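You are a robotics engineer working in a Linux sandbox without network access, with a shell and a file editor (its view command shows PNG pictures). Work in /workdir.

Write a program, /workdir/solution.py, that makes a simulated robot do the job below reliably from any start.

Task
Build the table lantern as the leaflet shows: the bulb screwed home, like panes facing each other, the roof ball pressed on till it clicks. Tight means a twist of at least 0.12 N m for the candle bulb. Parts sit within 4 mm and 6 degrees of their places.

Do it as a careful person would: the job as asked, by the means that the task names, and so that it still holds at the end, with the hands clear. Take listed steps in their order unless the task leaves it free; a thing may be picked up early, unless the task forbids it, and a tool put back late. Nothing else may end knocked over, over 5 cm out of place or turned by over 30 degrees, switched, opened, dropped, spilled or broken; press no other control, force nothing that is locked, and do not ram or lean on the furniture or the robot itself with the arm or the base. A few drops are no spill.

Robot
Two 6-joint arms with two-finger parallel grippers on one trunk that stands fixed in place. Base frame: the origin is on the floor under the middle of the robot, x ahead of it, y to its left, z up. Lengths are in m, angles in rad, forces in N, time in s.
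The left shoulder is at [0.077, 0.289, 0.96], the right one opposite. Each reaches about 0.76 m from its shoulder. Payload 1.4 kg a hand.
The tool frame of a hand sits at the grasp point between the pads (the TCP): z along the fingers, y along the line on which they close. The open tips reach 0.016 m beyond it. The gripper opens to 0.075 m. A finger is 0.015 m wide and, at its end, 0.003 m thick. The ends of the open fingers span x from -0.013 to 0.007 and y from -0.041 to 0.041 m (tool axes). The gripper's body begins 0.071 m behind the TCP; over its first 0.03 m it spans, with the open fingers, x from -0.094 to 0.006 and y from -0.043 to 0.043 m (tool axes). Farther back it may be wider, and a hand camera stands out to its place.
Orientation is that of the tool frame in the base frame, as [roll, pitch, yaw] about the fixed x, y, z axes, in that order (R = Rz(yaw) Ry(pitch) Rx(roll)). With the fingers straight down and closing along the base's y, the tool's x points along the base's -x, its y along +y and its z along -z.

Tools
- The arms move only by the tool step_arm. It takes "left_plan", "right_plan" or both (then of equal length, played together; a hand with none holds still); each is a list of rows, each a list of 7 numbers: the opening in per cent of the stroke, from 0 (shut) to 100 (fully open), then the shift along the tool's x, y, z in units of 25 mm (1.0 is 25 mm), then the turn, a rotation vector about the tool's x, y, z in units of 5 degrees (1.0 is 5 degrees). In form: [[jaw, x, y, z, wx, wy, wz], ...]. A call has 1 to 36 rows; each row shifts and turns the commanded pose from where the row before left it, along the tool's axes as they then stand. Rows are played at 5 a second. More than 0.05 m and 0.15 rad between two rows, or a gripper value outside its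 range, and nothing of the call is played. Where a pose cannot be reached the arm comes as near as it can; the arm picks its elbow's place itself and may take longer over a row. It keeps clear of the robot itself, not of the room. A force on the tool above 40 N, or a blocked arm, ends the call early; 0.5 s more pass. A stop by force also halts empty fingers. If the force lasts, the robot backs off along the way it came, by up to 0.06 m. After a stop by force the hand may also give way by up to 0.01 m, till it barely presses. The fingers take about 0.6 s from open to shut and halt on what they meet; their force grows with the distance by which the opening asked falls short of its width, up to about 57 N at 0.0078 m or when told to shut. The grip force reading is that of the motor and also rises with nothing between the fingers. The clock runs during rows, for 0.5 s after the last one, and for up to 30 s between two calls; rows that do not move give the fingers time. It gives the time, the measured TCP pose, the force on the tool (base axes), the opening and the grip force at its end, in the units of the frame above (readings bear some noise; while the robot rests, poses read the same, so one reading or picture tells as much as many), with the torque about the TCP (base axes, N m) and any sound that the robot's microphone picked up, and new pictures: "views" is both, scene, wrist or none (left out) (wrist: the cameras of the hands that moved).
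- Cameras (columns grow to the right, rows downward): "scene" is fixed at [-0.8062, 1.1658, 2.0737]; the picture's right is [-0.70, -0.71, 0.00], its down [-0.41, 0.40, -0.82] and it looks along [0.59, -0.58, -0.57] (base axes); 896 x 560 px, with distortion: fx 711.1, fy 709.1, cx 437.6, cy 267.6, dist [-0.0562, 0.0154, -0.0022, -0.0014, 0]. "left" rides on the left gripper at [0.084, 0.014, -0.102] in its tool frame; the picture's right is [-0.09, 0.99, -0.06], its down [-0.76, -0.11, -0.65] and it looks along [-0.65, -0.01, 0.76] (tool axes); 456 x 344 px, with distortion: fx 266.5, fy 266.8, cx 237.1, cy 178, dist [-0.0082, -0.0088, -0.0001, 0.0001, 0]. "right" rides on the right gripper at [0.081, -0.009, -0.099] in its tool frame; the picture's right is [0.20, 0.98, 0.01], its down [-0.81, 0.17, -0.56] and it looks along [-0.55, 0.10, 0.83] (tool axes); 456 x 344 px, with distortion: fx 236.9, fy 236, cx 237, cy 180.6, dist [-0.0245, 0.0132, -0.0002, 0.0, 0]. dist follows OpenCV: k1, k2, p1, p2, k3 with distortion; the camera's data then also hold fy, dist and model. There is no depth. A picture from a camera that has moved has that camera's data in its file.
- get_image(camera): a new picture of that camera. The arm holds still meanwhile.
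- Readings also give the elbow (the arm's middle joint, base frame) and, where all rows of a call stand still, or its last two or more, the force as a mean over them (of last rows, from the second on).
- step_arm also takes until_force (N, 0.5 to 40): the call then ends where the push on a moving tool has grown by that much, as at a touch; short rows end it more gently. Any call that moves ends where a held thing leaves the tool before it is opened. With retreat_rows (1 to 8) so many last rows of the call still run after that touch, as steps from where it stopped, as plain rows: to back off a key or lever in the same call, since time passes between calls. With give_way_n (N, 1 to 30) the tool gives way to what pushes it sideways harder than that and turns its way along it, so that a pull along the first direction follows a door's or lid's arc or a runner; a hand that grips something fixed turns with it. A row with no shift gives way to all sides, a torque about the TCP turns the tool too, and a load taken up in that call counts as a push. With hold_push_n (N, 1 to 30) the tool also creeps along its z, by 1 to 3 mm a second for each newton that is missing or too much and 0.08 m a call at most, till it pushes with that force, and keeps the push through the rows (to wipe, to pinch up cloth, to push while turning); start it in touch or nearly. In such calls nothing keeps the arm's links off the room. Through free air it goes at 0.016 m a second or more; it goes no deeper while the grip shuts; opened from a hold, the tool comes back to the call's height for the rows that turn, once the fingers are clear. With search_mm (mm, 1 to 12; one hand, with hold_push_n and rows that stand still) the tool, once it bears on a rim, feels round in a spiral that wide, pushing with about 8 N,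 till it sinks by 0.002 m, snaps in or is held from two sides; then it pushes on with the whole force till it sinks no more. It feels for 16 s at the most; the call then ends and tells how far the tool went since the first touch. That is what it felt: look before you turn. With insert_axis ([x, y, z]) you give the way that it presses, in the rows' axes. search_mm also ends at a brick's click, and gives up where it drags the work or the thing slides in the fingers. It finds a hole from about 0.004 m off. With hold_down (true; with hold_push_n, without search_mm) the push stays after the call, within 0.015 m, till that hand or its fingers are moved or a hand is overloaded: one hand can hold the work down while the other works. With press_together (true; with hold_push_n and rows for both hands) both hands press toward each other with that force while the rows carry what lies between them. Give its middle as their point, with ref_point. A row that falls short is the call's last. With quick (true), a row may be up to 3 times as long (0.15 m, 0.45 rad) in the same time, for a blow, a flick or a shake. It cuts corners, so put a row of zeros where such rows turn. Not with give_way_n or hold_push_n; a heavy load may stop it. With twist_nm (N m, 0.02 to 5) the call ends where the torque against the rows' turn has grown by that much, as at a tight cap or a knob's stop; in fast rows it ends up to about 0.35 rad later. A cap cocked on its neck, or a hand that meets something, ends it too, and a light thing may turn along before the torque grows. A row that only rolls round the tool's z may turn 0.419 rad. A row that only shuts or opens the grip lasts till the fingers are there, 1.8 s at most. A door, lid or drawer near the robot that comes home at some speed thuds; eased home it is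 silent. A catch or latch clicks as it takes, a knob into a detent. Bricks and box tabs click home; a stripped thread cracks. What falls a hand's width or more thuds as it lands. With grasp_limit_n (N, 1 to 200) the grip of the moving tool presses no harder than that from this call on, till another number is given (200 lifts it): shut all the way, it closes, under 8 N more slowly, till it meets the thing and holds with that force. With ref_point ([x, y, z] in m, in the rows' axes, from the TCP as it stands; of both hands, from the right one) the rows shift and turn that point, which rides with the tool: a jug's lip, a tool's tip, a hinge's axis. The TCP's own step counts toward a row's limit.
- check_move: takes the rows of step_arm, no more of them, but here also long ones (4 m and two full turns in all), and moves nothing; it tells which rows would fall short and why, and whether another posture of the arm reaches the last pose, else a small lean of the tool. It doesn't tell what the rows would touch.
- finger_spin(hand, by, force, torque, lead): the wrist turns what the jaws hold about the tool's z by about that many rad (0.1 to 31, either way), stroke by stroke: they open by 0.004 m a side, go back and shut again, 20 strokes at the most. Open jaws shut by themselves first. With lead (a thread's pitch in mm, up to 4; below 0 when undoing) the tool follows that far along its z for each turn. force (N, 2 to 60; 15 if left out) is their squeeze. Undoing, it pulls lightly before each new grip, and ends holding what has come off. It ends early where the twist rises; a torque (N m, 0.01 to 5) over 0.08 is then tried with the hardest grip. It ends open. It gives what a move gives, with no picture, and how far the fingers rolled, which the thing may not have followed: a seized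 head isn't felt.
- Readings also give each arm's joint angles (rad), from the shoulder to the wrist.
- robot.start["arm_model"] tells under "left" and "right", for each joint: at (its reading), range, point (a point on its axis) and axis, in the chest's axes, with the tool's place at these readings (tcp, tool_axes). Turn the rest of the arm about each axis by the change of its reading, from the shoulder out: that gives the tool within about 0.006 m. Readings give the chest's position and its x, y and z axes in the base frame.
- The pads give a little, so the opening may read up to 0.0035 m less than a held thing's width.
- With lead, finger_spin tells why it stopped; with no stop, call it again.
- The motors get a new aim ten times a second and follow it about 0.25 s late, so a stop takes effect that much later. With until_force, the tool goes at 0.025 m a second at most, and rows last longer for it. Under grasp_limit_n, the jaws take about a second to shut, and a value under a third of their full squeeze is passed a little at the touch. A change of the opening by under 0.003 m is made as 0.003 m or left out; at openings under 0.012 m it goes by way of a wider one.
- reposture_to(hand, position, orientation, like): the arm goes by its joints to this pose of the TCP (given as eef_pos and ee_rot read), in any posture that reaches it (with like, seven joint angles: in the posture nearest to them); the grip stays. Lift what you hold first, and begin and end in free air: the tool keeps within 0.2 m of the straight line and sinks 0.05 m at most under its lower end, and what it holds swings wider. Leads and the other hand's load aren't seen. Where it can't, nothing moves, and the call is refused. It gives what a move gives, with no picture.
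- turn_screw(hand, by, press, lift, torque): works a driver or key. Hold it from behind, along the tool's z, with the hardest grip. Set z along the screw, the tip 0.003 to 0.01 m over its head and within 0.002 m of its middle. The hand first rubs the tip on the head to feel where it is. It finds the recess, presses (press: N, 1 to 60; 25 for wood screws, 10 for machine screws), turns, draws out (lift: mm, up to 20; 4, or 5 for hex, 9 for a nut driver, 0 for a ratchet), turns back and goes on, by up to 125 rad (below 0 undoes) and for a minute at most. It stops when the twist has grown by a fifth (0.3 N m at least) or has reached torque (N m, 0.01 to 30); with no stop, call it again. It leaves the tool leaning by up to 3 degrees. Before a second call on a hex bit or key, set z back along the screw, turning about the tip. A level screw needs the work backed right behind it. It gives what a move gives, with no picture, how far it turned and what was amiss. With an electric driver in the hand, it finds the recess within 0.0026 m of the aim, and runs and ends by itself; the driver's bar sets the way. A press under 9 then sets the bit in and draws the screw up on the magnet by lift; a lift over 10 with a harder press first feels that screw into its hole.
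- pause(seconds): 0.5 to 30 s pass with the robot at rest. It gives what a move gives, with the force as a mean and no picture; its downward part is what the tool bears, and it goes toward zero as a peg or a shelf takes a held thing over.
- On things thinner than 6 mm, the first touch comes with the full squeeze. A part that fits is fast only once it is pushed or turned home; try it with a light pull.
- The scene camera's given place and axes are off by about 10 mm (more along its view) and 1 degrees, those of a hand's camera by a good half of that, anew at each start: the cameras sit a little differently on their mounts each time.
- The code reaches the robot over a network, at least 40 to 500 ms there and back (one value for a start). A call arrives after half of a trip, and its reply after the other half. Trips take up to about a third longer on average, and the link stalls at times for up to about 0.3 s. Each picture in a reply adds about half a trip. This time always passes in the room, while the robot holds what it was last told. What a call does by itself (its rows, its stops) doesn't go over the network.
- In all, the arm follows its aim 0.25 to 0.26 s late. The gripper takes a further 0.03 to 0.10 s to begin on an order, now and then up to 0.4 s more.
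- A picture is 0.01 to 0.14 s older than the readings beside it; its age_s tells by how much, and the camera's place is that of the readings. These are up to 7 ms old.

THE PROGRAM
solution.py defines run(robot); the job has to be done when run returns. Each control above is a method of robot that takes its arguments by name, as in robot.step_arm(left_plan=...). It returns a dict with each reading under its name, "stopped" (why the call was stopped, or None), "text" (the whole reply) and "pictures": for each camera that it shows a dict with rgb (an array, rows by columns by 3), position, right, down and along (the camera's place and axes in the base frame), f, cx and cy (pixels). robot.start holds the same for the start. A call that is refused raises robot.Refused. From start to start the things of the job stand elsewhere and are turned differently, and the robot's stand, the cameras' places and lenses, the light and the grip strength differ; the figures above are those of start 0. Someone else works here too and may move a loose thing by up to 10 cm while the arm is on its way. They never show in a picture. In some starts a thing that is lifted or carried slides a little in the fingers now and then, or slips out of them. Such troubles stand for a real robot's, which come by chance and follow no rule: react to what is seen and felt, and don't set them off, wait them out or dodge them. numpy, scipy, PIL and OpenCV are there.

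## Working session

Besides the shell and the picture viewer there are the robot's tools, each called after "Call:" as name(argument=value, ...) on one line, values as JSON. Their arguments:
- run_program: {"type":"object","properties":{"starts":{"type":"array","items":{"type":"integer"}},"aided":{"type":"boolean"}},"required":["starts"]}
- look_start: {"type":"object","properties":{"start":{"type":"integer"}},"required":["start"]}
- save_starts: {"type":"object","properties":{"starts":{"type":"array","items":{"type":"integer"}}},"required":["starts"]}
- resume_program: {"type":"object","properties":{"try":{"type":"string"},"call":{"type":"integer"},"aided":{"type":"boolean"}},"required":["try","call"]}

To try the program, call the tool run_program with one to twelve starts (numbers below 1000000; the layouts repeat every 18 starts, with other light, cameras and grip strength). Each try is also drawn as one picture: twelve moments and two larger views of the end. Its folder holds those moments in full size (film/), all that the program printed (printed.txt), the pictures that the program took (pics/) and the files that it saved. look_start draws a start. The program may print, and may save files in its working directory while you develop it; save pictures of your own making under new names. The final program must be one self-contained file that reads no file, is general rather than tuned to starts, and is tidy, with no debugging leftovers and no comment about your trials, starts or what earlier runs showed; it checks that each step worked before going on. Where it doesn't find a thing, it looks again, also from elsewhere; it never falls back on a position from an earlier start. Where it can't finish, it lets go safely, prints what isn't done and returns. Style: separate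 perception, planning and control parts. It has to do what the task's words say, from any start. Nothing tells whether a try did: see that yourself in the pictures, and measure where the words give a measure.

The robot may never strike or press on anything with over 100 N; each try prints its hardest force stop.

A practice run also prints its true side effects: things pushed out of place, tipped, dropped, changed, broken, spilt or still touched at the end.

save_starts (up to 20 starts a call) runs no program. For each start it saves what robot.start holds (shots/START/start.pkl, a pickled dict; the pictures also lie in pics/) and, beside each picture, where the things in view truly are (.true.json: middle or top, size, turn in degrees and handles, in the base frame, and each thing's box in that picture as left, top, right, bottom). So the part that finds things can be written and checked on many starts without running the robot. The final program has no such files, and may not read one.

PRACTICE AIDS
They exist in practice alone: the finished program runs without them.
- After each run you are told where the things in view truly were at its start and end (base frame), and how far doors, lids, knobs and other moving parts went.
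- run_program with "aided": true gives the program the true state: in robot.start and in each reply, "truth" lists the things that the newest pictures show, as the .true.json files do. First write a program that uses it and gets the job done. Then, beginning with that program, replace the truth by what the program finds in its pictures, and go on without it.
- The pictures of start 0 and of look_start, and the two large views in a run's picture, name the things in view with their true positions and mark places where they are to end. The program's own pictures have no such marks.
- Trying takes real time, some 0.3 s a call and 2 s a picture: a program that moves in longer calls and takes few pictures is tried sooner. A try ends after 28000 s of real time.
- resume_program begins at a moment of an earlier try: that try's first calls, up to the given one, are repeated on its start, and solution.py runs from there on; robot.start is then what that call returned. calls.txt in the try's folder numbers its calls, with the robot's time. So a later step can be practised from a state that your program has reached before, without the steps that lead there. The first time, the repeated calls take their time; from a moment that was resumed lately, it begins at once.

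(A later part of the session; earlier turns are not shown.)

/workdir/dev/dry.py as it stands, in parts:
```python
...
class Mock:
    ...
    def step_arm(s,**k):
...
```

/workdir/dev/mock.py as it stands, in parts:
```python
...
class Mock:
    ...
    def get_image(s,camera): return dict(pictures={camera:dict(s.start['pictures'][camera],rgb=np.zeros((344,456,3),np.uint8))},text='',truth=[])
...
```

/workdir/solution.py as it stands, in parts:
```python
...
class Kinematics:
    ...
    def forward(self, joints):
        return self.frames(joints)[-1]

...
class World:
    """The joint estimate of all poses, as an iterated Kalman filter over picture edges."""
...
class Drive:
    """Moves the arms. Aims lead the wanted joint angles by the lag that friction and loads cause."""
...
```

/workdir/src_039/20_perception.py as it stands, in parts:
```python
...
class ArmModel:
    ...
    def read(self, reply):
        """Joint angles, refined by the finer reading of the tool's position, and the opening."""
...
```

View /tmp/a.png

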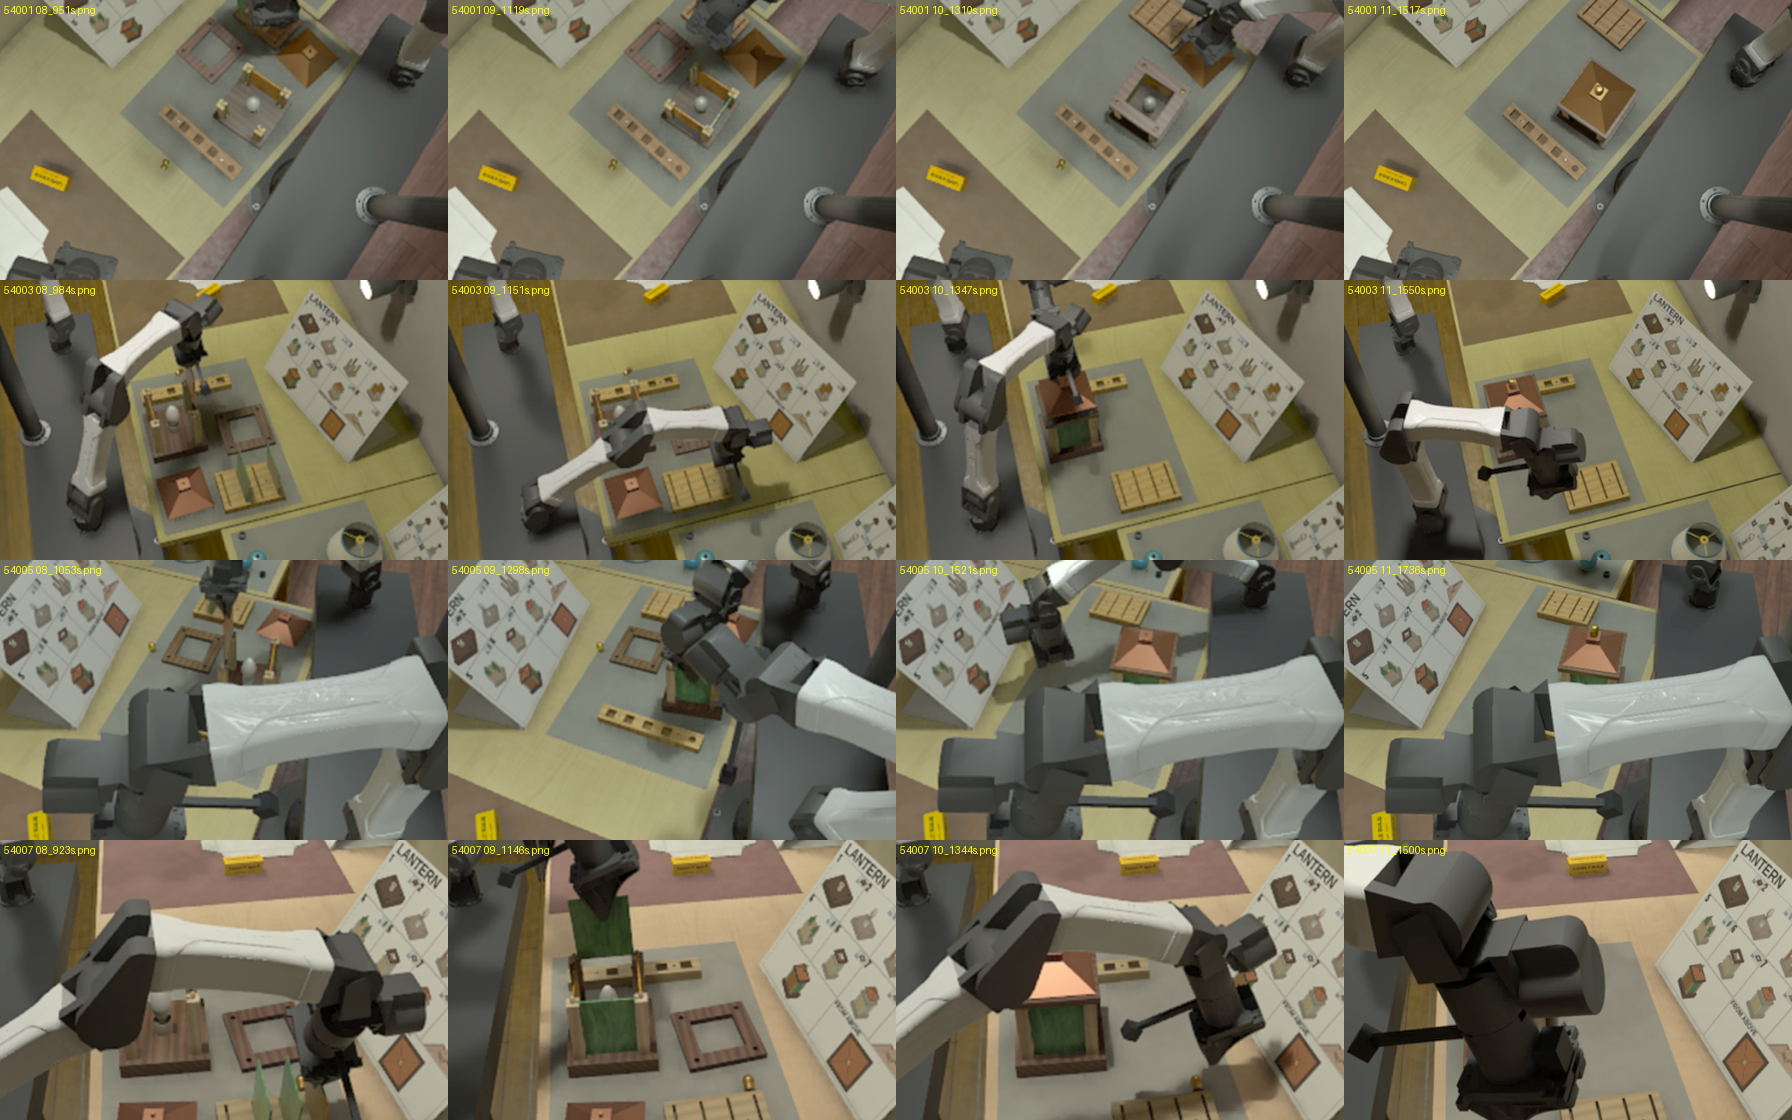

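View /tmp/b.png

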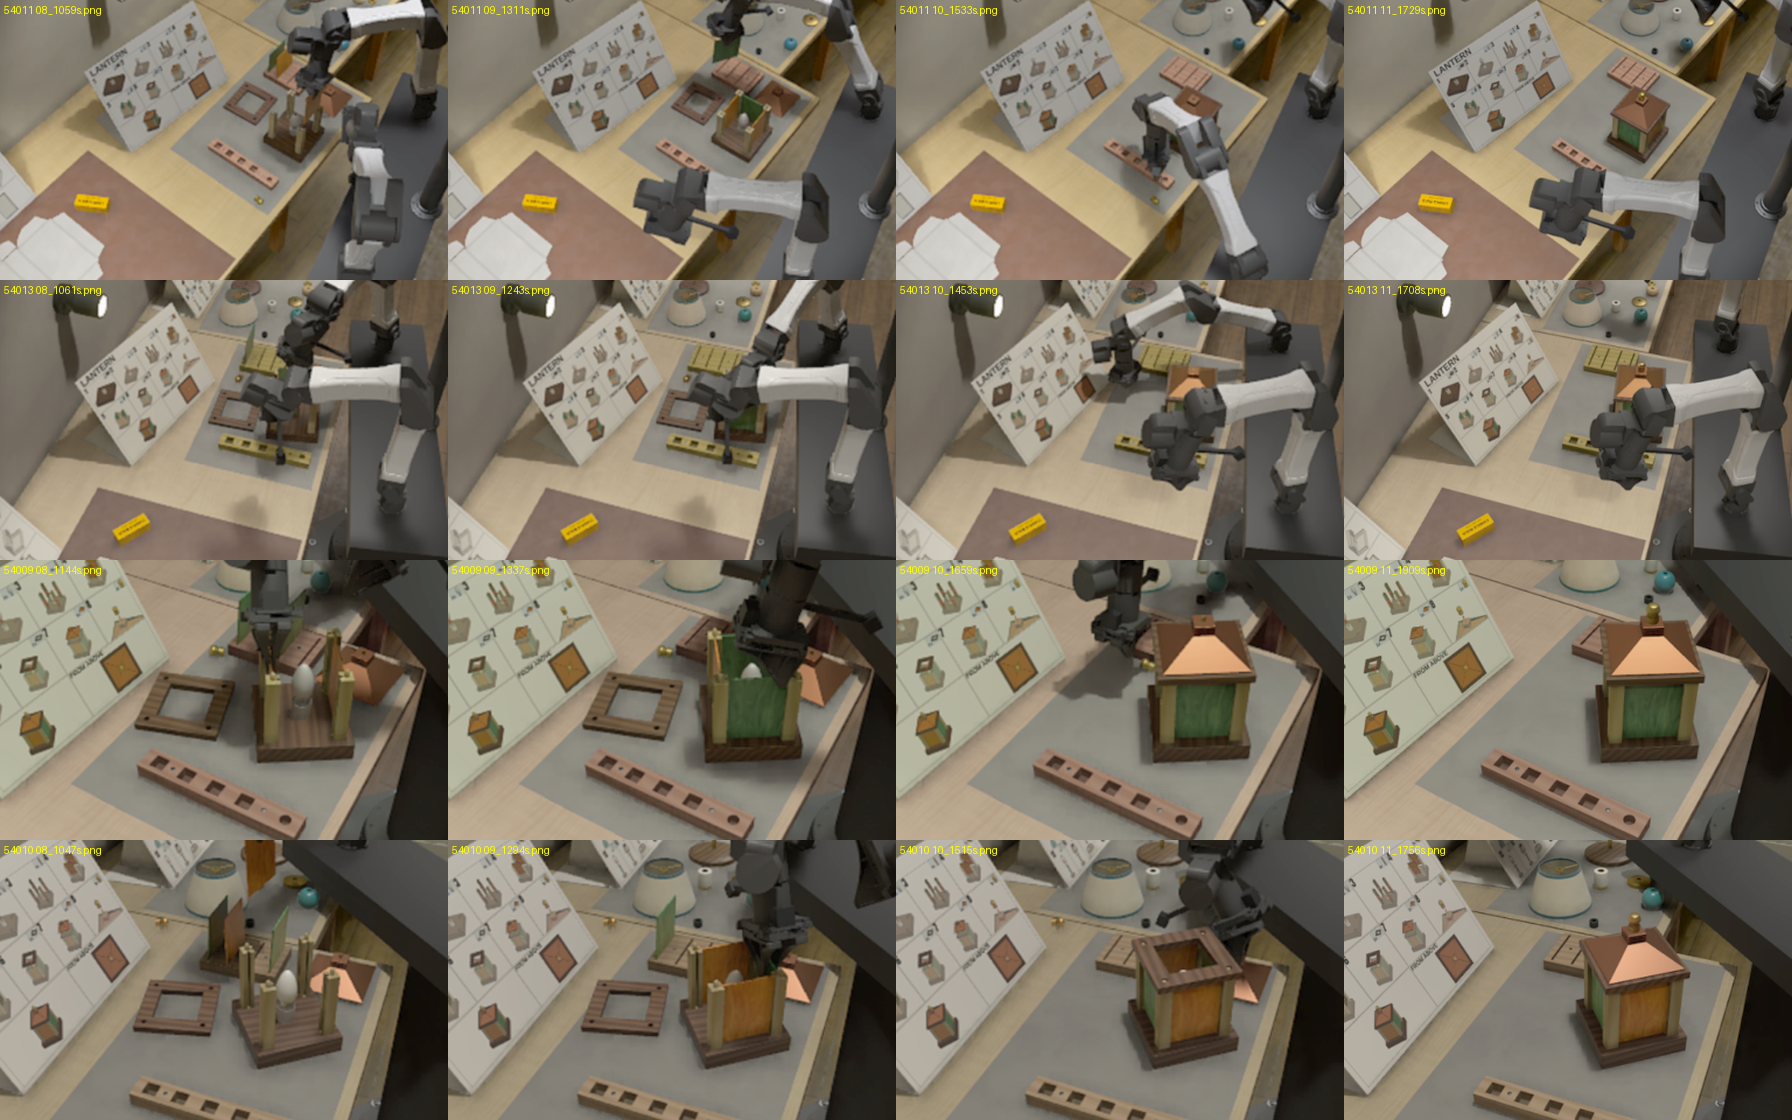

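View /tmp/c.png

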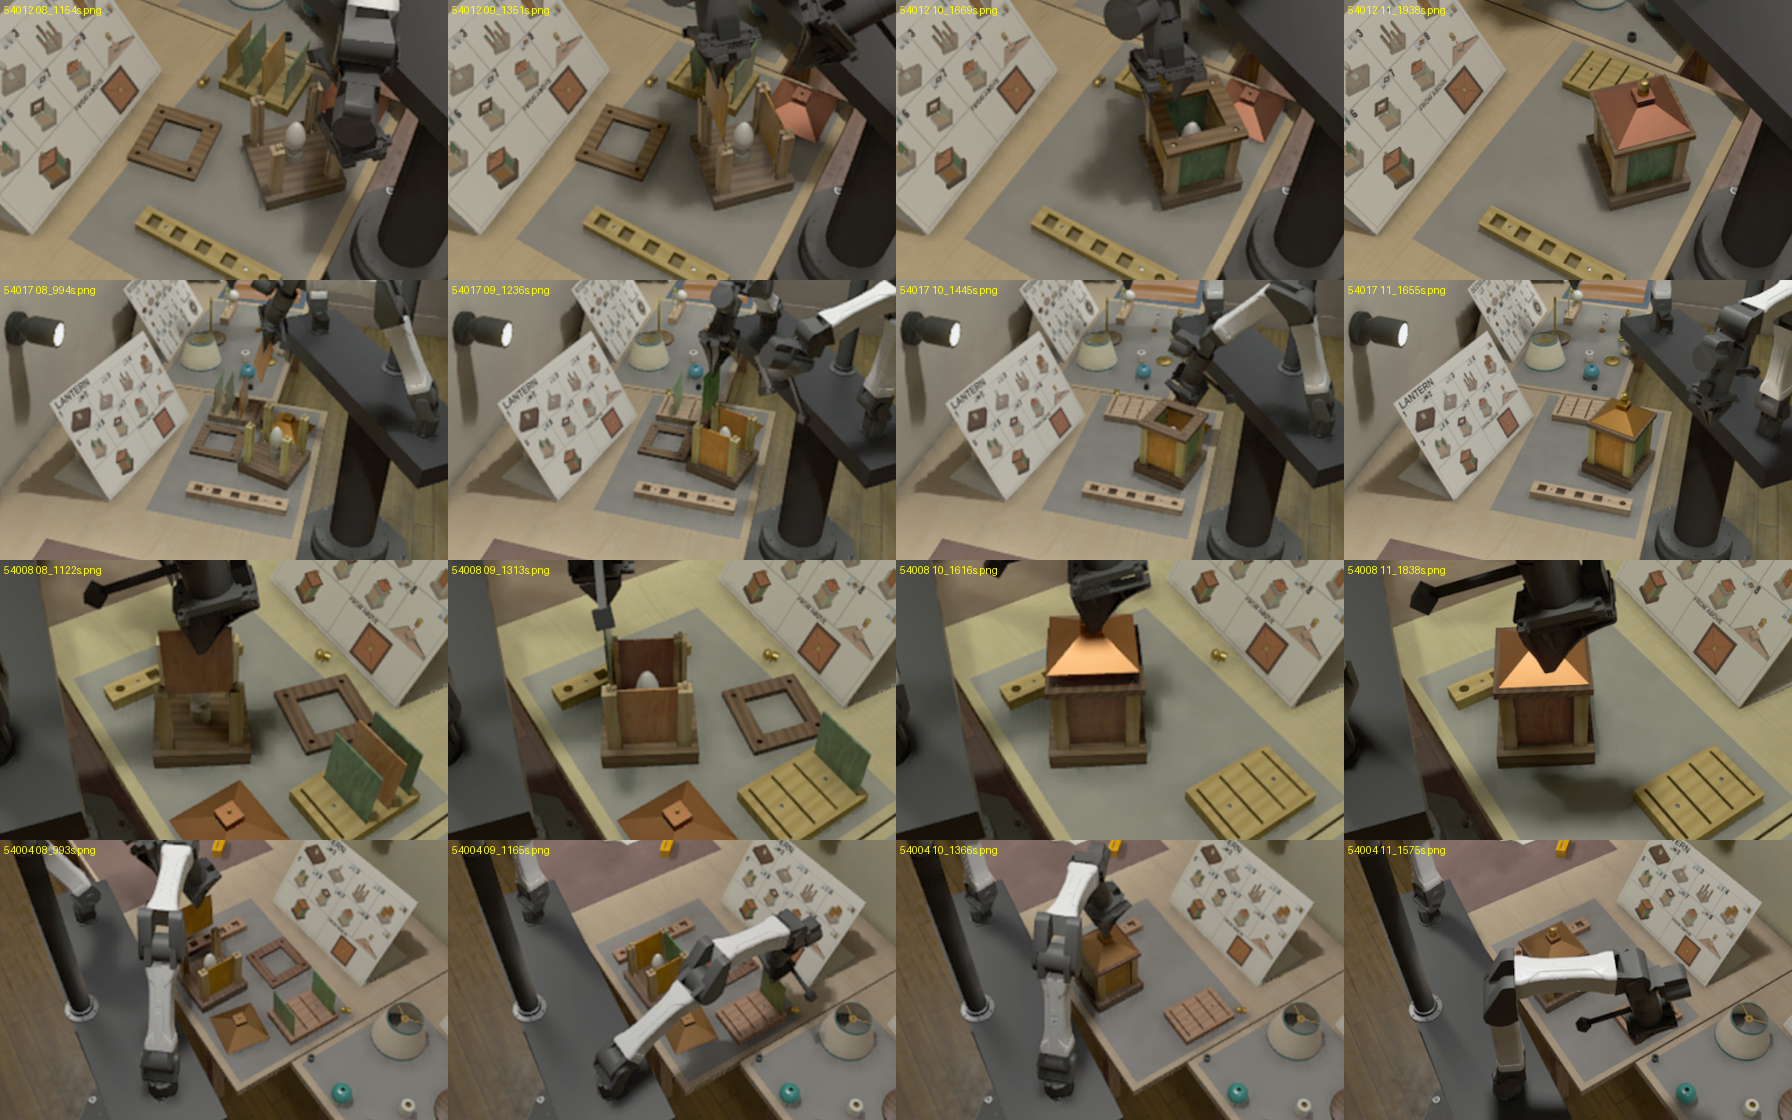

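```bash
cd /workdir; grep -n "def park" -A22 solution.py; grep -n "def follow" -A40 solution.py; grep -n "def parking\|def plan_park\|PARK" solution.py; tail -5 runs/040_start54008/calls.txt; sed -n 60,125p runs/040_start54008/calls.txt | cut -c1-200 | tr '\n' ';'
```

```text
2014:    def park(self, side):
2015-        """Gets an arm out of the other's way, unless it bears something heavy."""
2016-        arm = self.world.arms[side]
2017-        if joint_distance(arm.true_joints(), self.PARKED) > 0.04 and self.loads[side] < 7:
2018-            self.travel(side, arm.kinematics.forward(self.PARKED))
2019-
2020-    def push(self, side, force):
2021-        """Pushes straight down from where the tool is; with no force, the arm relaxes there."""
2022-        joints = self.world.arms[side].joints
2023-        for share in (1, 0) if force else (0,):
2024-            aim = joints + self.bias(side, joints, share * force)
2025-            ramp = np.linspace(self.aims[side], aim, int(joint_distance(self.aims[side], aim) / 0.008) + 4)
2026-            if not self.send(side, np.r_[ramp[1:], [aim] * (1 + 2 * share)]):
2027-                break
2028-
2029-    def bear(self, side, load):
2030-        """Takes up a weight, or gives it up."""
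2031-        self.loads[side] = load
2032-        self.push(side, 0)
2033-
2034-    def set_jaws(self, side, width, force=200):
2035-        self.jaws[side] = width
2036-        self.send(side, np.array([self.aims[side]] * 3), grasp_limit_n=force)
1953:    def follow(self, side, way, **options):
1954-        """Moves through true joint angles, one row each."""
1955-        arm = self.world.arms[side]
1956-        last, lead, aims = arm.joints, self.lead(side), []
1957-        for reading in map(arm.reading_for, way):
1958-            move = reading - last
1959-            wanted = np.sign(move) * self.LAG
1960-            rate = np.where((wanted - lead) * move > 0, self.LAG / 0.8e-3, 0.5)
1961-            lead = lead + np.clip(wanted - lead, -rate * abs(move), rate * abs(move))
1962-            aims.append(reading + lead + self.bias(side, reading))
1963-            last = reading
1964-        aims[:0] = np.linspace(self.aims[side], aims[0], 5 if len(aims) < 3 else 3)[1:-1]
1965-        return self.send(side, np.array(aims + aims[-1:]), **options)
1966-
1967-    def glide(self, side, goal, speed=0.06, **options):
1968-        """Moves the tool in a straight line."""
1969-        way = self.posture(side, straight(self.tool(side), goal, speed / 5, 0.08))
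1970-        if not self.reaches(side, goal) or not np.isfinite(way).all():
1971-            raise Setback("the %s arm is at the end of its reach" % side)
1972-        return self.follow(side, way, **options)
1973-
1974-    def settle(self, side, goal, tolerance):
1975-        """Glides to a pose, again and again till the tool is near enough."""
1976-        for _ in range(4):
1977-            if distance(self.tool(side), goal) > tolerance and self.reaches(side, goal):
1978-                self.glide(side, goal)
1979-
1980-    def travel(self, side, goal, opening=SHUT):
1981-        """Moves the tool to a pose by a free way; empty jaws take on the opening meanwhile."""
1982-        arm, space = self.world.arms[side], Space(self.world, side, opening=opening)
1983-        waypoints = np.array(space.route(arm.true_joints(), self.posture(side, goal)))
1984-        way = []
1985-        for start, end in zip(waypoints, waypoints[1:]):
1986-            count = int(max(joint_distance(start, end) / 0.018, abs(end - start).max() / 0.06)) + 3
1987-            while True:
1988-                shares = (1 - np.cos(np.linspace(0, np.pi, count))) / 4 + np.linspace(0, 0.5, count)
1989-                leg = start + np.outer(shares, end - start)
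1990-                if (norm(arm.kinematics.steps(leg).reshape(-1, 2, 3), axis=2) < (0.033, 0.11)).all():
1991-                    break
1992-                count += 2
1993-            way += list(leg[1:])
1896:    PARKED = np.array([-0.35, 0, 1.6, 1.25, 1.57, 0])
2017:        if joint_distance(arm.true_joints(), self.PARKED) > 0.04 and self.loads[side] < 7:
2018:            self.travel(side, arm.kinematics.forward(self.PARKED))
607 1827.6 s step_arm
608 1829.3 s step_arm
609 1831.2 s step_arm
610 1831.6 s get_image
611 1837.6 s step_arm
60 198.2 s step_arm;61 200.3 s step_arm;62 202.1 s step_arm;63 202.5 s get_image;64 210.4 s step_arm;65 210.8 s get_image;66 213.2 s step_arm;67 213.5 s get_image;68 215.7 s step_arm;69 217.6 s step_arm;70 219.5 s step_arm;71 221.4 s step_arm;72 223.0 s step_arm;73 224.9 s step_arm;74 227.0 s step_arm;75 227.4 s get_image;76 237.3 s step_arm;77 244.5 s step_arm;78 245.0 s get_image;79 247.6 s step_arm;80 248.0 s get_image;81 250.2 s step_arm;82 251.9 s step_arm;83 254.0 s step_arm;84 254.4 s get_image;85 264.0 s step_arm;86 271.5 s step_arm;87 271.9 s get_image;88 274.7 s step_arm;89 275.1 s get_image;90 277.2 s step_arm;91 279.1 s step_arm;92 281.8 s step_arm;93 283.5 s step_arm;94 285.6 s step_arm;95 285.9 s get_image;96 294.8 s step_arm;97 301.8 s step_arm;98 302.2 s get_image;99 312.0 s step_arm;100 318.3 s step_arm;101 323.8 s step_arm;102 330.9 s step_arm;103 337.4 s step_arm;104 343.6 s step_arm;105 345.8 s step_arm;106 346.2 s get_image;107 355.1 s step_arm;108 361.2 s step_arm;109 366.6 s step_arm;110 373.1 s step_arm;111 379.0 s step_arm;112 384.8 s step_arm;113 394.2 s step_arm;114 401.7 s step_arm;115 402.0 s get_image;116 408.6 s step_arm;117 414.3 s step_arm;118 414.6 s get_image;119 418.4 s step_arm;120 418.7 s get_image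;121 419.4 s get_image;122 423.6 s step_arm;123 425.5 s step_arm;124 425.9 s get_image;125 428.1 s step_arm;
```

View /workdir/runs/040_start54008/film.png

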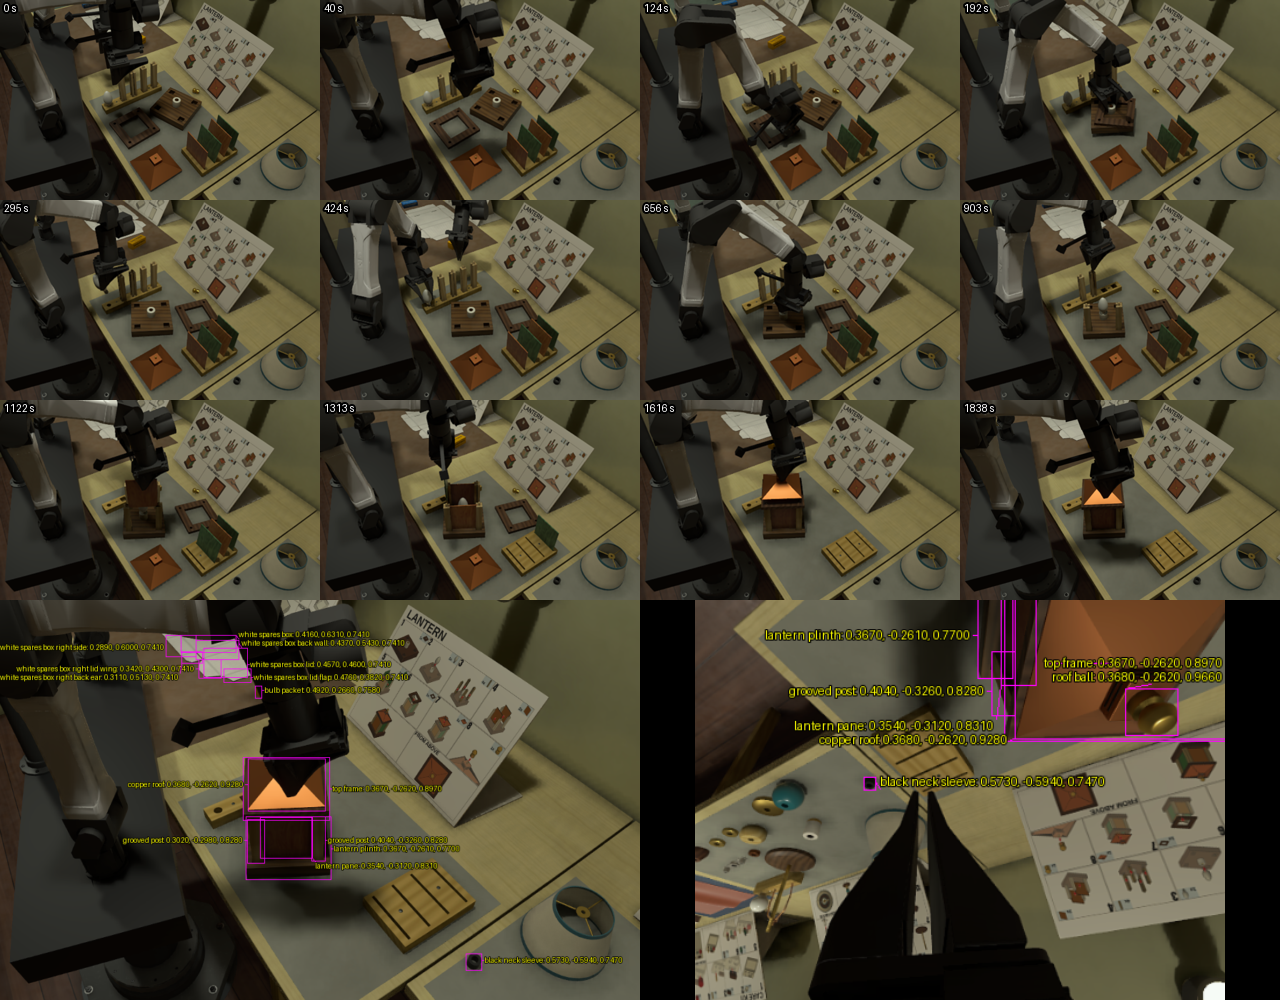

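```bash
cd /workdir; sed -n 1888,1952p solution.py; python - <<'E'
import pickle, numpy as np, importlib.util, glob
spec=importlib.util.spec_from_file_location('s','solution.py'); s=importlib.util.module_from_spec(spec); spec.loader.exec_module(s)
st=pickle.load(open('shots/8/start.pkl','rb'))
w=s.World(st)
for side in s.SIDES:
    print(side, w.arms[side].kinematics.forward(s.Drive.PARKED)[:3,3].round(3))
E
rm -rf __pycache__
```

```text
# Control
# ==================================================================================================

class Drive:
    """Moves the arms. Aims lead the wanted joint angles by the lag that friction and loads cause."""

    LAG = np.array([3, 8, 5, 3, 4, 4]) * 1e-3
    STIFFNESS = np.array([80, 80, 80, 12, 10, 10])
    PARKED = np.array([-0.35, 0, 1.6, 1.25, 1.57, 0])

    def __init__(self, robot, world):
        self.robot, self.world, self.reply = robot, world, robot.start
        self.aims = {side: arm.joints for side, arm in world.arms.items()}
        self.jaws = {side: arm.width for side, arm in world.arms.items()}
        self.drift = {side: np.zeros(6) for side in SIDES}
        self.loads = {side: 0.0 for side in SIDES}
        self.clicked = False

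    def take(self, reply):
        self.reply = reply
        self.clicked |= bool(re.search("heard:.*(click|snap)", reply["text"]))
        self.world.take_readings({side: arm.read(reply) for side, arm in self.world.arms.items()})

    def picture(self, side):
        return Picture(side, self.robot.get_image(camera=side)["pictures"][side], self.world.readings)

    def tool(self, side):
        return self.world.pose(self.world.arms[side].hand)

    def posture(self, side, pose):
        arm = self.world.arms[side]
        return arm.kinematics.inverse(pose @ invert(arm.hand.local))

    def reaches(self, side, pose):
        return self.world.arms[side].room(self.posture(side, pose)) > -0.02

    def bias(self, side, joints, push=0.0):
        """How far the aim has to lie beyond a posture to bear the load and to push down."""
        kinematics = self.world.arms[side].kinematics
        levers = kinematics.jacobian(joints, kinematics.forward(joints)[:3, 3])[2]
        return self.drift[side] + levers * (self.loads[side] - push) / self.STIFFNESS

    def lead(self, side):
        joints = self.world.arms[side].joints
        return self.aims[side] - self.bias(side, joints) - joints

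    def send(self, side, aims, first_jaws=None, **options):
        """Plays joint aims as rows, the first half with first_jaws; tells whether all were played."""
        arm = self.world.arms[side]
        if not np.isfinite(aims).all():
            raise Setback("the %s arm is at the end of its reach" % side)
        aims = arm.kinematics.in_rows(self.aims[side], aims)
        jaws = np.full(len(aims), self.jaws[side], float)
        if first_jaws is not None:
            jaws[:len(aims) // 2] = first_jaws
        for chunk in np.array_split(np.arange(len(aims)), (len(aims) - 1) // 36 + 1):
            steps = arm.kinematics.steps(np.r_[[self.aims[side]], aims[chunk]])
            rows = np.c_[np.clip(100 * jaws[chunk] / STROKE, 0, 100), steps / spread(25, 25, 5, 5)].tolist()
            self.take(self.robot.step_arm(**{side + "_plan": rows}, **options))
            self.aims[side] = aims[chunk[-1]]
            if self.reply["stopped"] or "out of reach" in self.reply["text"]:
                self.aims[side], self.drift[side] = arm.joints, np.zeros(6)
                return False
        return True

left [0.336 0.401 1.034]
right [ 0.336 -0.401  1.034]
```

```bash
cd /workdir; ls dev; grep -n "TWIST\b" solution.py; sed -n 90,290p runs/039_start1802/calls.txt | awk '{printf "%s:%s:%s ", $1,$2,substr($4,1,1)}'; echo; ls runs/039_start1802/pics/*.png | xargs -n1 basename | sort -n | awk -F_ '$1>100 && $1<290' | tr '\n' ' '
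```

```text
a.png
b.png
balls.pkl
balls.py
base0.py
build.py
clut.py
drops.py
dry.py
e.py
e1.py
e10.py
e2.py
e3.py
e4.py
e5.py
e6.py
e7.py
e8.py
e9.py
ed.py
err.pkl
err.py
err2.py
fail_plan.pkl
fail_route.pkl
fing.py
fit1.py
fit2.py
fr.py
fr2.py
grooves.npy
hooks.py
hooks_old.py
job0.py
k.py
kin0.py
kp.py
l.sh
lag.pkl
lag.py
lag2.py
lay.py
lay18.png
lead.py
leaf.png
leaf.py
lib.py
log.sh
m0.png
m1.png
mock.py
mont.py
mv.py
o1.txt
o2.txt
path.py
plot.py
pokes.py
prof.py
rel.py
replay.py
rmap.py
s1.py
show.py
slides.py
spy.py
sum.py
summ.py
sv.py
t1.py
t10.py
t11.py
t12.py
t13.py
t14.py
t15.py
t16.py
t17.py
t18.py
t19.py
t2.py
t20.py
t21.py
t22.py
t23.py
t24.py
t25.py
t26.py
t27.py
t28.py
t3.py
t4.py
t5.py
t6.py
t7.py
t8.py
t9.py
tilt.py
tr.py
u1.py
u2.py
verify.py
vis0.py
worlds
x_drop.py
x_twist.py
zoom.py
2170:    TWIST = 0.2             # N m, safely above what counts as tight
2438:            drive.glide(side, grip_at(end), twist_nm=self.TWIST)
90:257.7:s 91:259.3:s 92:261.4:s 93:263.2:s 94:263.6:g 95:269.4:s 96:274.4:s 97:280.0:s 98:285.4:s 99:285.8:g 100:287.9:s 101:290.3:s 102:290.6:g 103:292.7:s 104:295.4:s 105:297.1:s 106:299.2:s 107:299.5:g 108:307.5:s 109:314.8:s 110:315.1:g 111:322.4:s 112:322.8:g 113:326.4:s 114:326.7:g 115:327.4:g 116:331.4:s 117:333.2:s 118:333.6:g 119:335.5:s 120:337.2:s 121:339.7:s 122:340.1:g 123:340.6:g 124:346.8:s 125:351.9:s 126:359.0:s 127:359.4:g 128:362.1:s 129:362.4:g 130:364.5:s 131:367.2:s 132:377.1:s 133:378.5:s 134:386.0:s 135:386.4:g 136:388.4:s 137:390.9:s 138:398.4:s 139:400.0:s 140:407.5:s 141:407.9:g 142:409.9:s 143:411.7:s 144:414.2:s 145:421.7:s 146:423.4:s 147:430.8:s 148:431.1:g 149:433.2:s 150:435.1:s 151:437.6:s 152:445.4:s 153:447.2:s 154:454.7:s 155:455.1:g 156:457.1:s 157:459.0:s 158:460.8:s 159:462.7:s 160:465.1:s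 161:475.4:s 162:477.1:s 163:484.5:s 164:484.8:g 165:487.0:s 166:489.4:s 167:496.9:s 168:498.3:s 169:505.7:s 170:506.1:g 171:508.1:s 172:510.0:s 173:512.4:s 174:519.9:s 175:521.6:s 176:529.0:s 177:529.4:g 178:531.5:s 179:534.2:s 180:537.9:s 181:539.8:s 182:542.0:s 183:542.3:g 184:544.4:s 185:546.2:s 186:548.7:s 187:556.0:s 188:557.9:s 189:562.6:s 190:563.0:g 191:564.6:s 192:567.1:s 193:567.4:g 194:573.2:s 195:573.5:g 196:575.6:s 197:578.1:s 198:578.4:g 199:580.5:s 200:582.4:s 201:585.2:s 202:586.6:s 203:588.2:s 204:590.1:s 205:590.5:g 206:592.6:s 207:595.1:s 208:596.5:s 209:598.1:s 210:600.0:s 211:600.4:g 212:602.1:s 213:604.6:s 214:604.9:g 215:611.8:s 216:616.6:s 217:624.6:s 218:624.9:g 219:627.1:s 220:629.1:s 221:629.4:g 222:631.6:s 223:633.4:s 224:635.3:s 225:637.2:s 226:638.9:s 227:640.7:s 228:642.8:s 229:644.6:s 230:645.0:g 231:650.0:s 232:650.4:g 233:658.9:s 234:659.3:g 235:663.0:s 236:663.3:g 237:664.0:g 238:668.2:s 239:671.4:s 240:671.7:g 241:672.3:g 242:676.5:s 243:679.8:s 244:680.1:g 245:680.7:g 246:684.8:s 247:686.9:s 248:687.3:g 249:692.2:s 250:696.3:s 251:698.4:s 252:700.0:s 253:702.1:s 254:702.4:g 255:703.1:g 256:711.9:s 257:716.6:s 258:717.0:g 259:719.7:s 260:720.0:g 261:722.1:s 262:724.0:s 263:725.8:s 264:727.7:s 265:729.3:s 266:731.3:s 267:733.4:s 268:733.7:g 269:740.6:s 270:746.8:s 271:747.2:g 272:753.5:s 273:758.4:s 274:758.8:g 275:762.4:s 276:762.7:g 277:763.4:g 278:767.6:s 279:769.6:s 280:770.0:g 281:774.3:s 282:777.9:s 283:779.6:s 284:781.4:s 285:783.8:s 286:784.2:g 287:784.8:g 288:790.5:s 289:795.1:s 290:802.6:s 
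106_right.png 110_right.png 112_right.png 118_right.png 124_left.png 127_left.png 133_left.png 137_left.png 139_right.png 141_left.png 142_right.png 146_left.png 150_left.png 151_right.png 156_right.png 158_right.png 165_right.png 172_right.png 180_right.png 188_right.png 198_right.png 205_right.png 212_right.png 219_right.png 227_right.png 230_right.png 232_right.png 235_right.png 242_right.png 249_right.png 252_right.png 257_left.png 260_left.png 269_left.png 271_left.png 274_right.png 276_left.png 277_right.png 280_left.png 281_right.png 284_left.png 285_right.png 288_left.png 
```

```bash
cd /workdir; cp solution.py /workdir/dev/solution_final.py; md5sum solution.py dev/solution_final.py; cat dev/x_twist.py
```

```text
59909eec5ddae5999e8cbc188a7dd058  solution.py
59909eec5ddae5999e8cbc188a7dd058  dev/solution_final.py

def probe(self):
    w,d,h=self.world,self.drive,self.handling;b=w.one('bulb');side,(f,l)=plan_strokes(w,b,0)
    at=lambda a:shift(*w.pose_on(b.parent,shift(z=BULB_TIGHT+BULB_WAIST+1))[:3,3])@attitude(a,0)
    g=Grasp(invert(pose_to_grasp(w,b))@at((f+l)/2),2*BULB_RADIUS*w.scale,BULB_GRIP_DEPTH,0);h.reach_around(b,side,g)
    k=w.arms[side].kinematics;j=w.arms[side].joints;sg=-np.sign(k.jacobian(j,k.forward(j)[:3,3])[5,5])
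    def yaw():
        T={t['name']:t.get('yaw') for t in self.robot.get_image(camera=side)['truth']};return T.get('candle bulb'),T.get('lantern plinth')
    def go(n,step,tag):
        out=[]
        for i in range(n):
            a=d.aims[side]+np.r_[0,0,0,0,0,sg*step*DEG];d.send(side,np.array([a]*4));out.append('%.2f%s'%(d.reply[side+'_wrist_torque'][2],'' if 'free' in tag else '/%s/%s'%yaw()))
        say('PROBE',tag,*out)
    go(4,-1,'free back');go(4,1,'free on');d.set_jaws(side,0,20);go(10,0.35,'on');go(22,-0.5,'back');h.back_off(side,g.width,g.depth)
Job.fit_post=probe
```

```bash
cd /workdir; cat > solution.py <<'E'
def run(robot):
    side = min(("left", "right"), key=lambda s: robot.start[s + "_eef_pos"][2])
    jaw = 100 * robot.start[side + "_gripper_width"] / 0.075
    def truth():
        T = {t["name"]: t for t in robot.get_image(camera=side)["truth"]}
        return T
    T = truth(); print(side, {k: v for k, v in T.items() if k in ("candle bulb", "lantern plinth")})
    def go(n, step, tag, jaw, look=True):
        out = []
        for _ in range(n):
            r = robot.step_arm(**{side + "_plan": [[jaw, 0, 0, 0, 0, 0, step / 5]] + [[jaw, 0, 0, 0, 0, 0, 0]] * 3})
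            s = "%.2f" % r[side + "_wrist_torque"][2]
            if look:
                T = truth(); s += "/%s/%s" % tuple(T.get(k, {}).get("yaw") for k in ("candle bulb", "lantern plinth"))
            out.append(s)
        print(tag, *out)
    go(6, 3, "free on", jaw, False); go(4, -1, "free back", jaw, False); go(4, 1, "free on", jaw, False)
    robot.step_arm(**{side + "_plan": [[0] * 7] * 3}, grasp_limit_n=20)
    go(7, 0.35, "on", 0); go(16, -0.5, "back", 0)
E
```

```text
(no output)
```

Call:
resume_program(try="039_start1802", call=210, aided=true)

```text
start 1802: the program ran to its end; ended at 676 s after 62 calls; force stops 0; side effects: ln bulb is still touched; picture: runs/041_start1802/film.png
truly, at the start (base frame, m): lantern plinth middle [0.577, -0.071, 0.763], turned -132.0 degrees; grooved post middle [0.429, 0.093, 0.812], turned -97.0 degrees; grooved post middle [0.477, 0.087, 0.812], turned -7.0 degrees; grooved post middle [0.524, 0.081, 0.812], turned 173.0 degrees; grooved post middle [0.572, 0.075, 0.812], turned -97.0 degrees; lantern pane middle [0.575, -0.303, 0.796], turned -97.0 degrees; lantern pane middle [0.498, -0.294, 0.796], turned -97.0 degrees; lantern pane middle [0.539, -0.299, 0.796], turned -97.0 degrees; lantern pane middle [0.45, -0.288, 0.796], turned -97.0 degrees; top frame middle [0.363, -0.071, 0.739], turned -93.0 degrees; copper roof middle [0.359, -0.271, 0.764], turned -101.0 degrees; candle bulb middle [0.367, 0.101, 0.785], turned 83.0 degrees; roof ball middle [0.487, 0.206, 0.743], turned -121.0 degrees
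truly, at the end (base frame, m): lantern plinth middle [0.374, -0.055, 0.763], turned -97.0 degrees; grooved post middle [0.429, 0.093, 0.812], turned -97.0 degrees; grooved post middle [0.477, 0.087, 0.812], turned -7.0 degrees; grooved post middle [0.524, 0.081, 0.812], turned 173.0 degrees; grooved post middle [0.572, 0.075, 0.812], turned -97.0 degrees; lantern pane middle [0.575, -0.303, 0.796], turned -97.0 degrees; lantern pane middle [0.498, -0.294, 0.796], turned -97.0 degrees; lantern pane middle [0.539, -0.299, 0.796], turned -97.0 degrees; lantern pane middle [0.45, -0.288, 0.796], turned -97.0 degrees; top frame middle [0.576, -0.11, 0.739], turned 165.0 degrees; copper roof middle [0.359, -0.271, 0.764], turned -101.0 degrees; candle bulb middle [0.374, -0.055, 0.819], turned -11.0 degrees; roof ball middle [0.487, 0.206, 0.743], turned -121.0 degrees; black neck sleeve middle [0.542, -0.439, 0.74], turned -139.0 degrees
right {'lantern plinth': {'name': 'lantern plinth', 'centre': [0.374, -0.055, 0.763], 'size': [0.148, 0.148, 0.06], 'yaw': -97.0, 'tilt': 0, 'foot_top_z': [0.733, 0.793]}, 'candle bulb': {'name': 'candle bulb', 'centre': [0.374, -0.055, 0.819], 'size': [0.035, 0.035, 0.088], 'yaw': -15.0, 'tilt': 0, 'foot_top_z': [0.775, 0.863]}}
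free on 0.00 0.05 0.03 0.04 0.04 0.04
free back 0.02 -0.04 -0.02 -0.01
free on 0.02 0.04 0.00 0.01
on 0.04/-15.0/-97.0 0.11/-15.0/-97.0 0.12/-15.0/-97.0 0.22/-15.0/-97.0 0.16/-15.0/-97.0 0.20/-15.0/-97.0 0.24/-16.0/-97.0
back 0.21/-16.0/-97.0 0.16/-16.0/-97.0 0.02/-16.0/-97.0 0.00/-15.0/-97.0 -0.09/-15.0/-97.0 -0.20/-15.0/-97.0 -0.20/-15.0/-97.0 -0.23/-15.0/-97.0 -0.21/-15.0/-97.0 -0.21/-15.0/-97.0 -0.23/-14.0/-97.0 -0.27/-13.0/-97.0 -0.24/-13.0/-97.0 -0.32/-13.0/-97.0 -0.21/-12.0/-97.0 -0.23/-11.0/-97.0
```

```bash
cd /workdir; cp solution.py dev/x_probe.py; cp dev/solution_final.py solution.py; md5sum solution.py runs/040_start54004/solution.py
```

```text
59909eec5ddae5999e8cbc188a7dd058  solution.py
59909eec5ddae5999e8cbc188a7dd058  runs/040_start54004/solution.py
```

```bash
cd /workdir; for d in runs/039_* runs/040_*; do cmp -s $d/solution.py solution.py || echo DIFFERENT $d; grep -v "^The lantern is built" $d/printed.txt | sed "s|^|${d#runs/} |" | cut -c1-130; done; grep -l "The lantern is built" runs/039_*/printed.txt runs/040_*/printed.txt | wc -l; grep -n "open(\|truth\|pickle\|np.load\|imread" solution.py; python -c "import ast;ast.parse(open('solution.py').read());print('ok')"
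```

```text
039_start1802 screwing the bulb home: the bulb turns without getting tight
039_start1808 setting the plinth within reach: the frame is no longer where it was
039_start1817 setting the plinth within reach: the frame is no longer where it was
039_start1817 the roof: the left arm was stopped on its way: stopped in row 15 (left hand): the held thing left the tool; the comm
039_start1817 the roof: the roof slipped out of the fingers
040_start54001 setting the plinth within reach: the frame is no longer where it was
040_start54004 pressing the roof ball on: the fingers do not get around the ball
040_start54005 setting the plinth within reach: something has been moved where the frame is to go
040_start54008 screwing the bulb home: the left arm was stopped on its way: None
040_start54008 screwing the bulb home: the left arm was stopped on its way: None
040_start54009 pressing the roof ball on: the right arm was stopped on its way: stopped in row 7 (right hand): the held thing left
040_start54009 pressing the roof ball on: the ball slipped out of the fingers
040_start54009 pressing the roof ball on: the fingers do not get around the ball
040_start54011 setting the plinth within reach: the right arm was stopped on its way: stopped in row 10 (right hand): the held thi
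040_start54011 setting the plinth within reach: the frame slipped out of the fingers
040_start54013 green pane 1: the pane does not sit where it should
040_start54013 pressing the roof ball on: the right arm was stopped on its way: stopped in row 7 (right hand): the held thing left
040_start54013 pressing the roof ball on: the ball slipped out of the fingers
040_start54017 green pane 2: the right arm cannot get to its goal
24
ok
```

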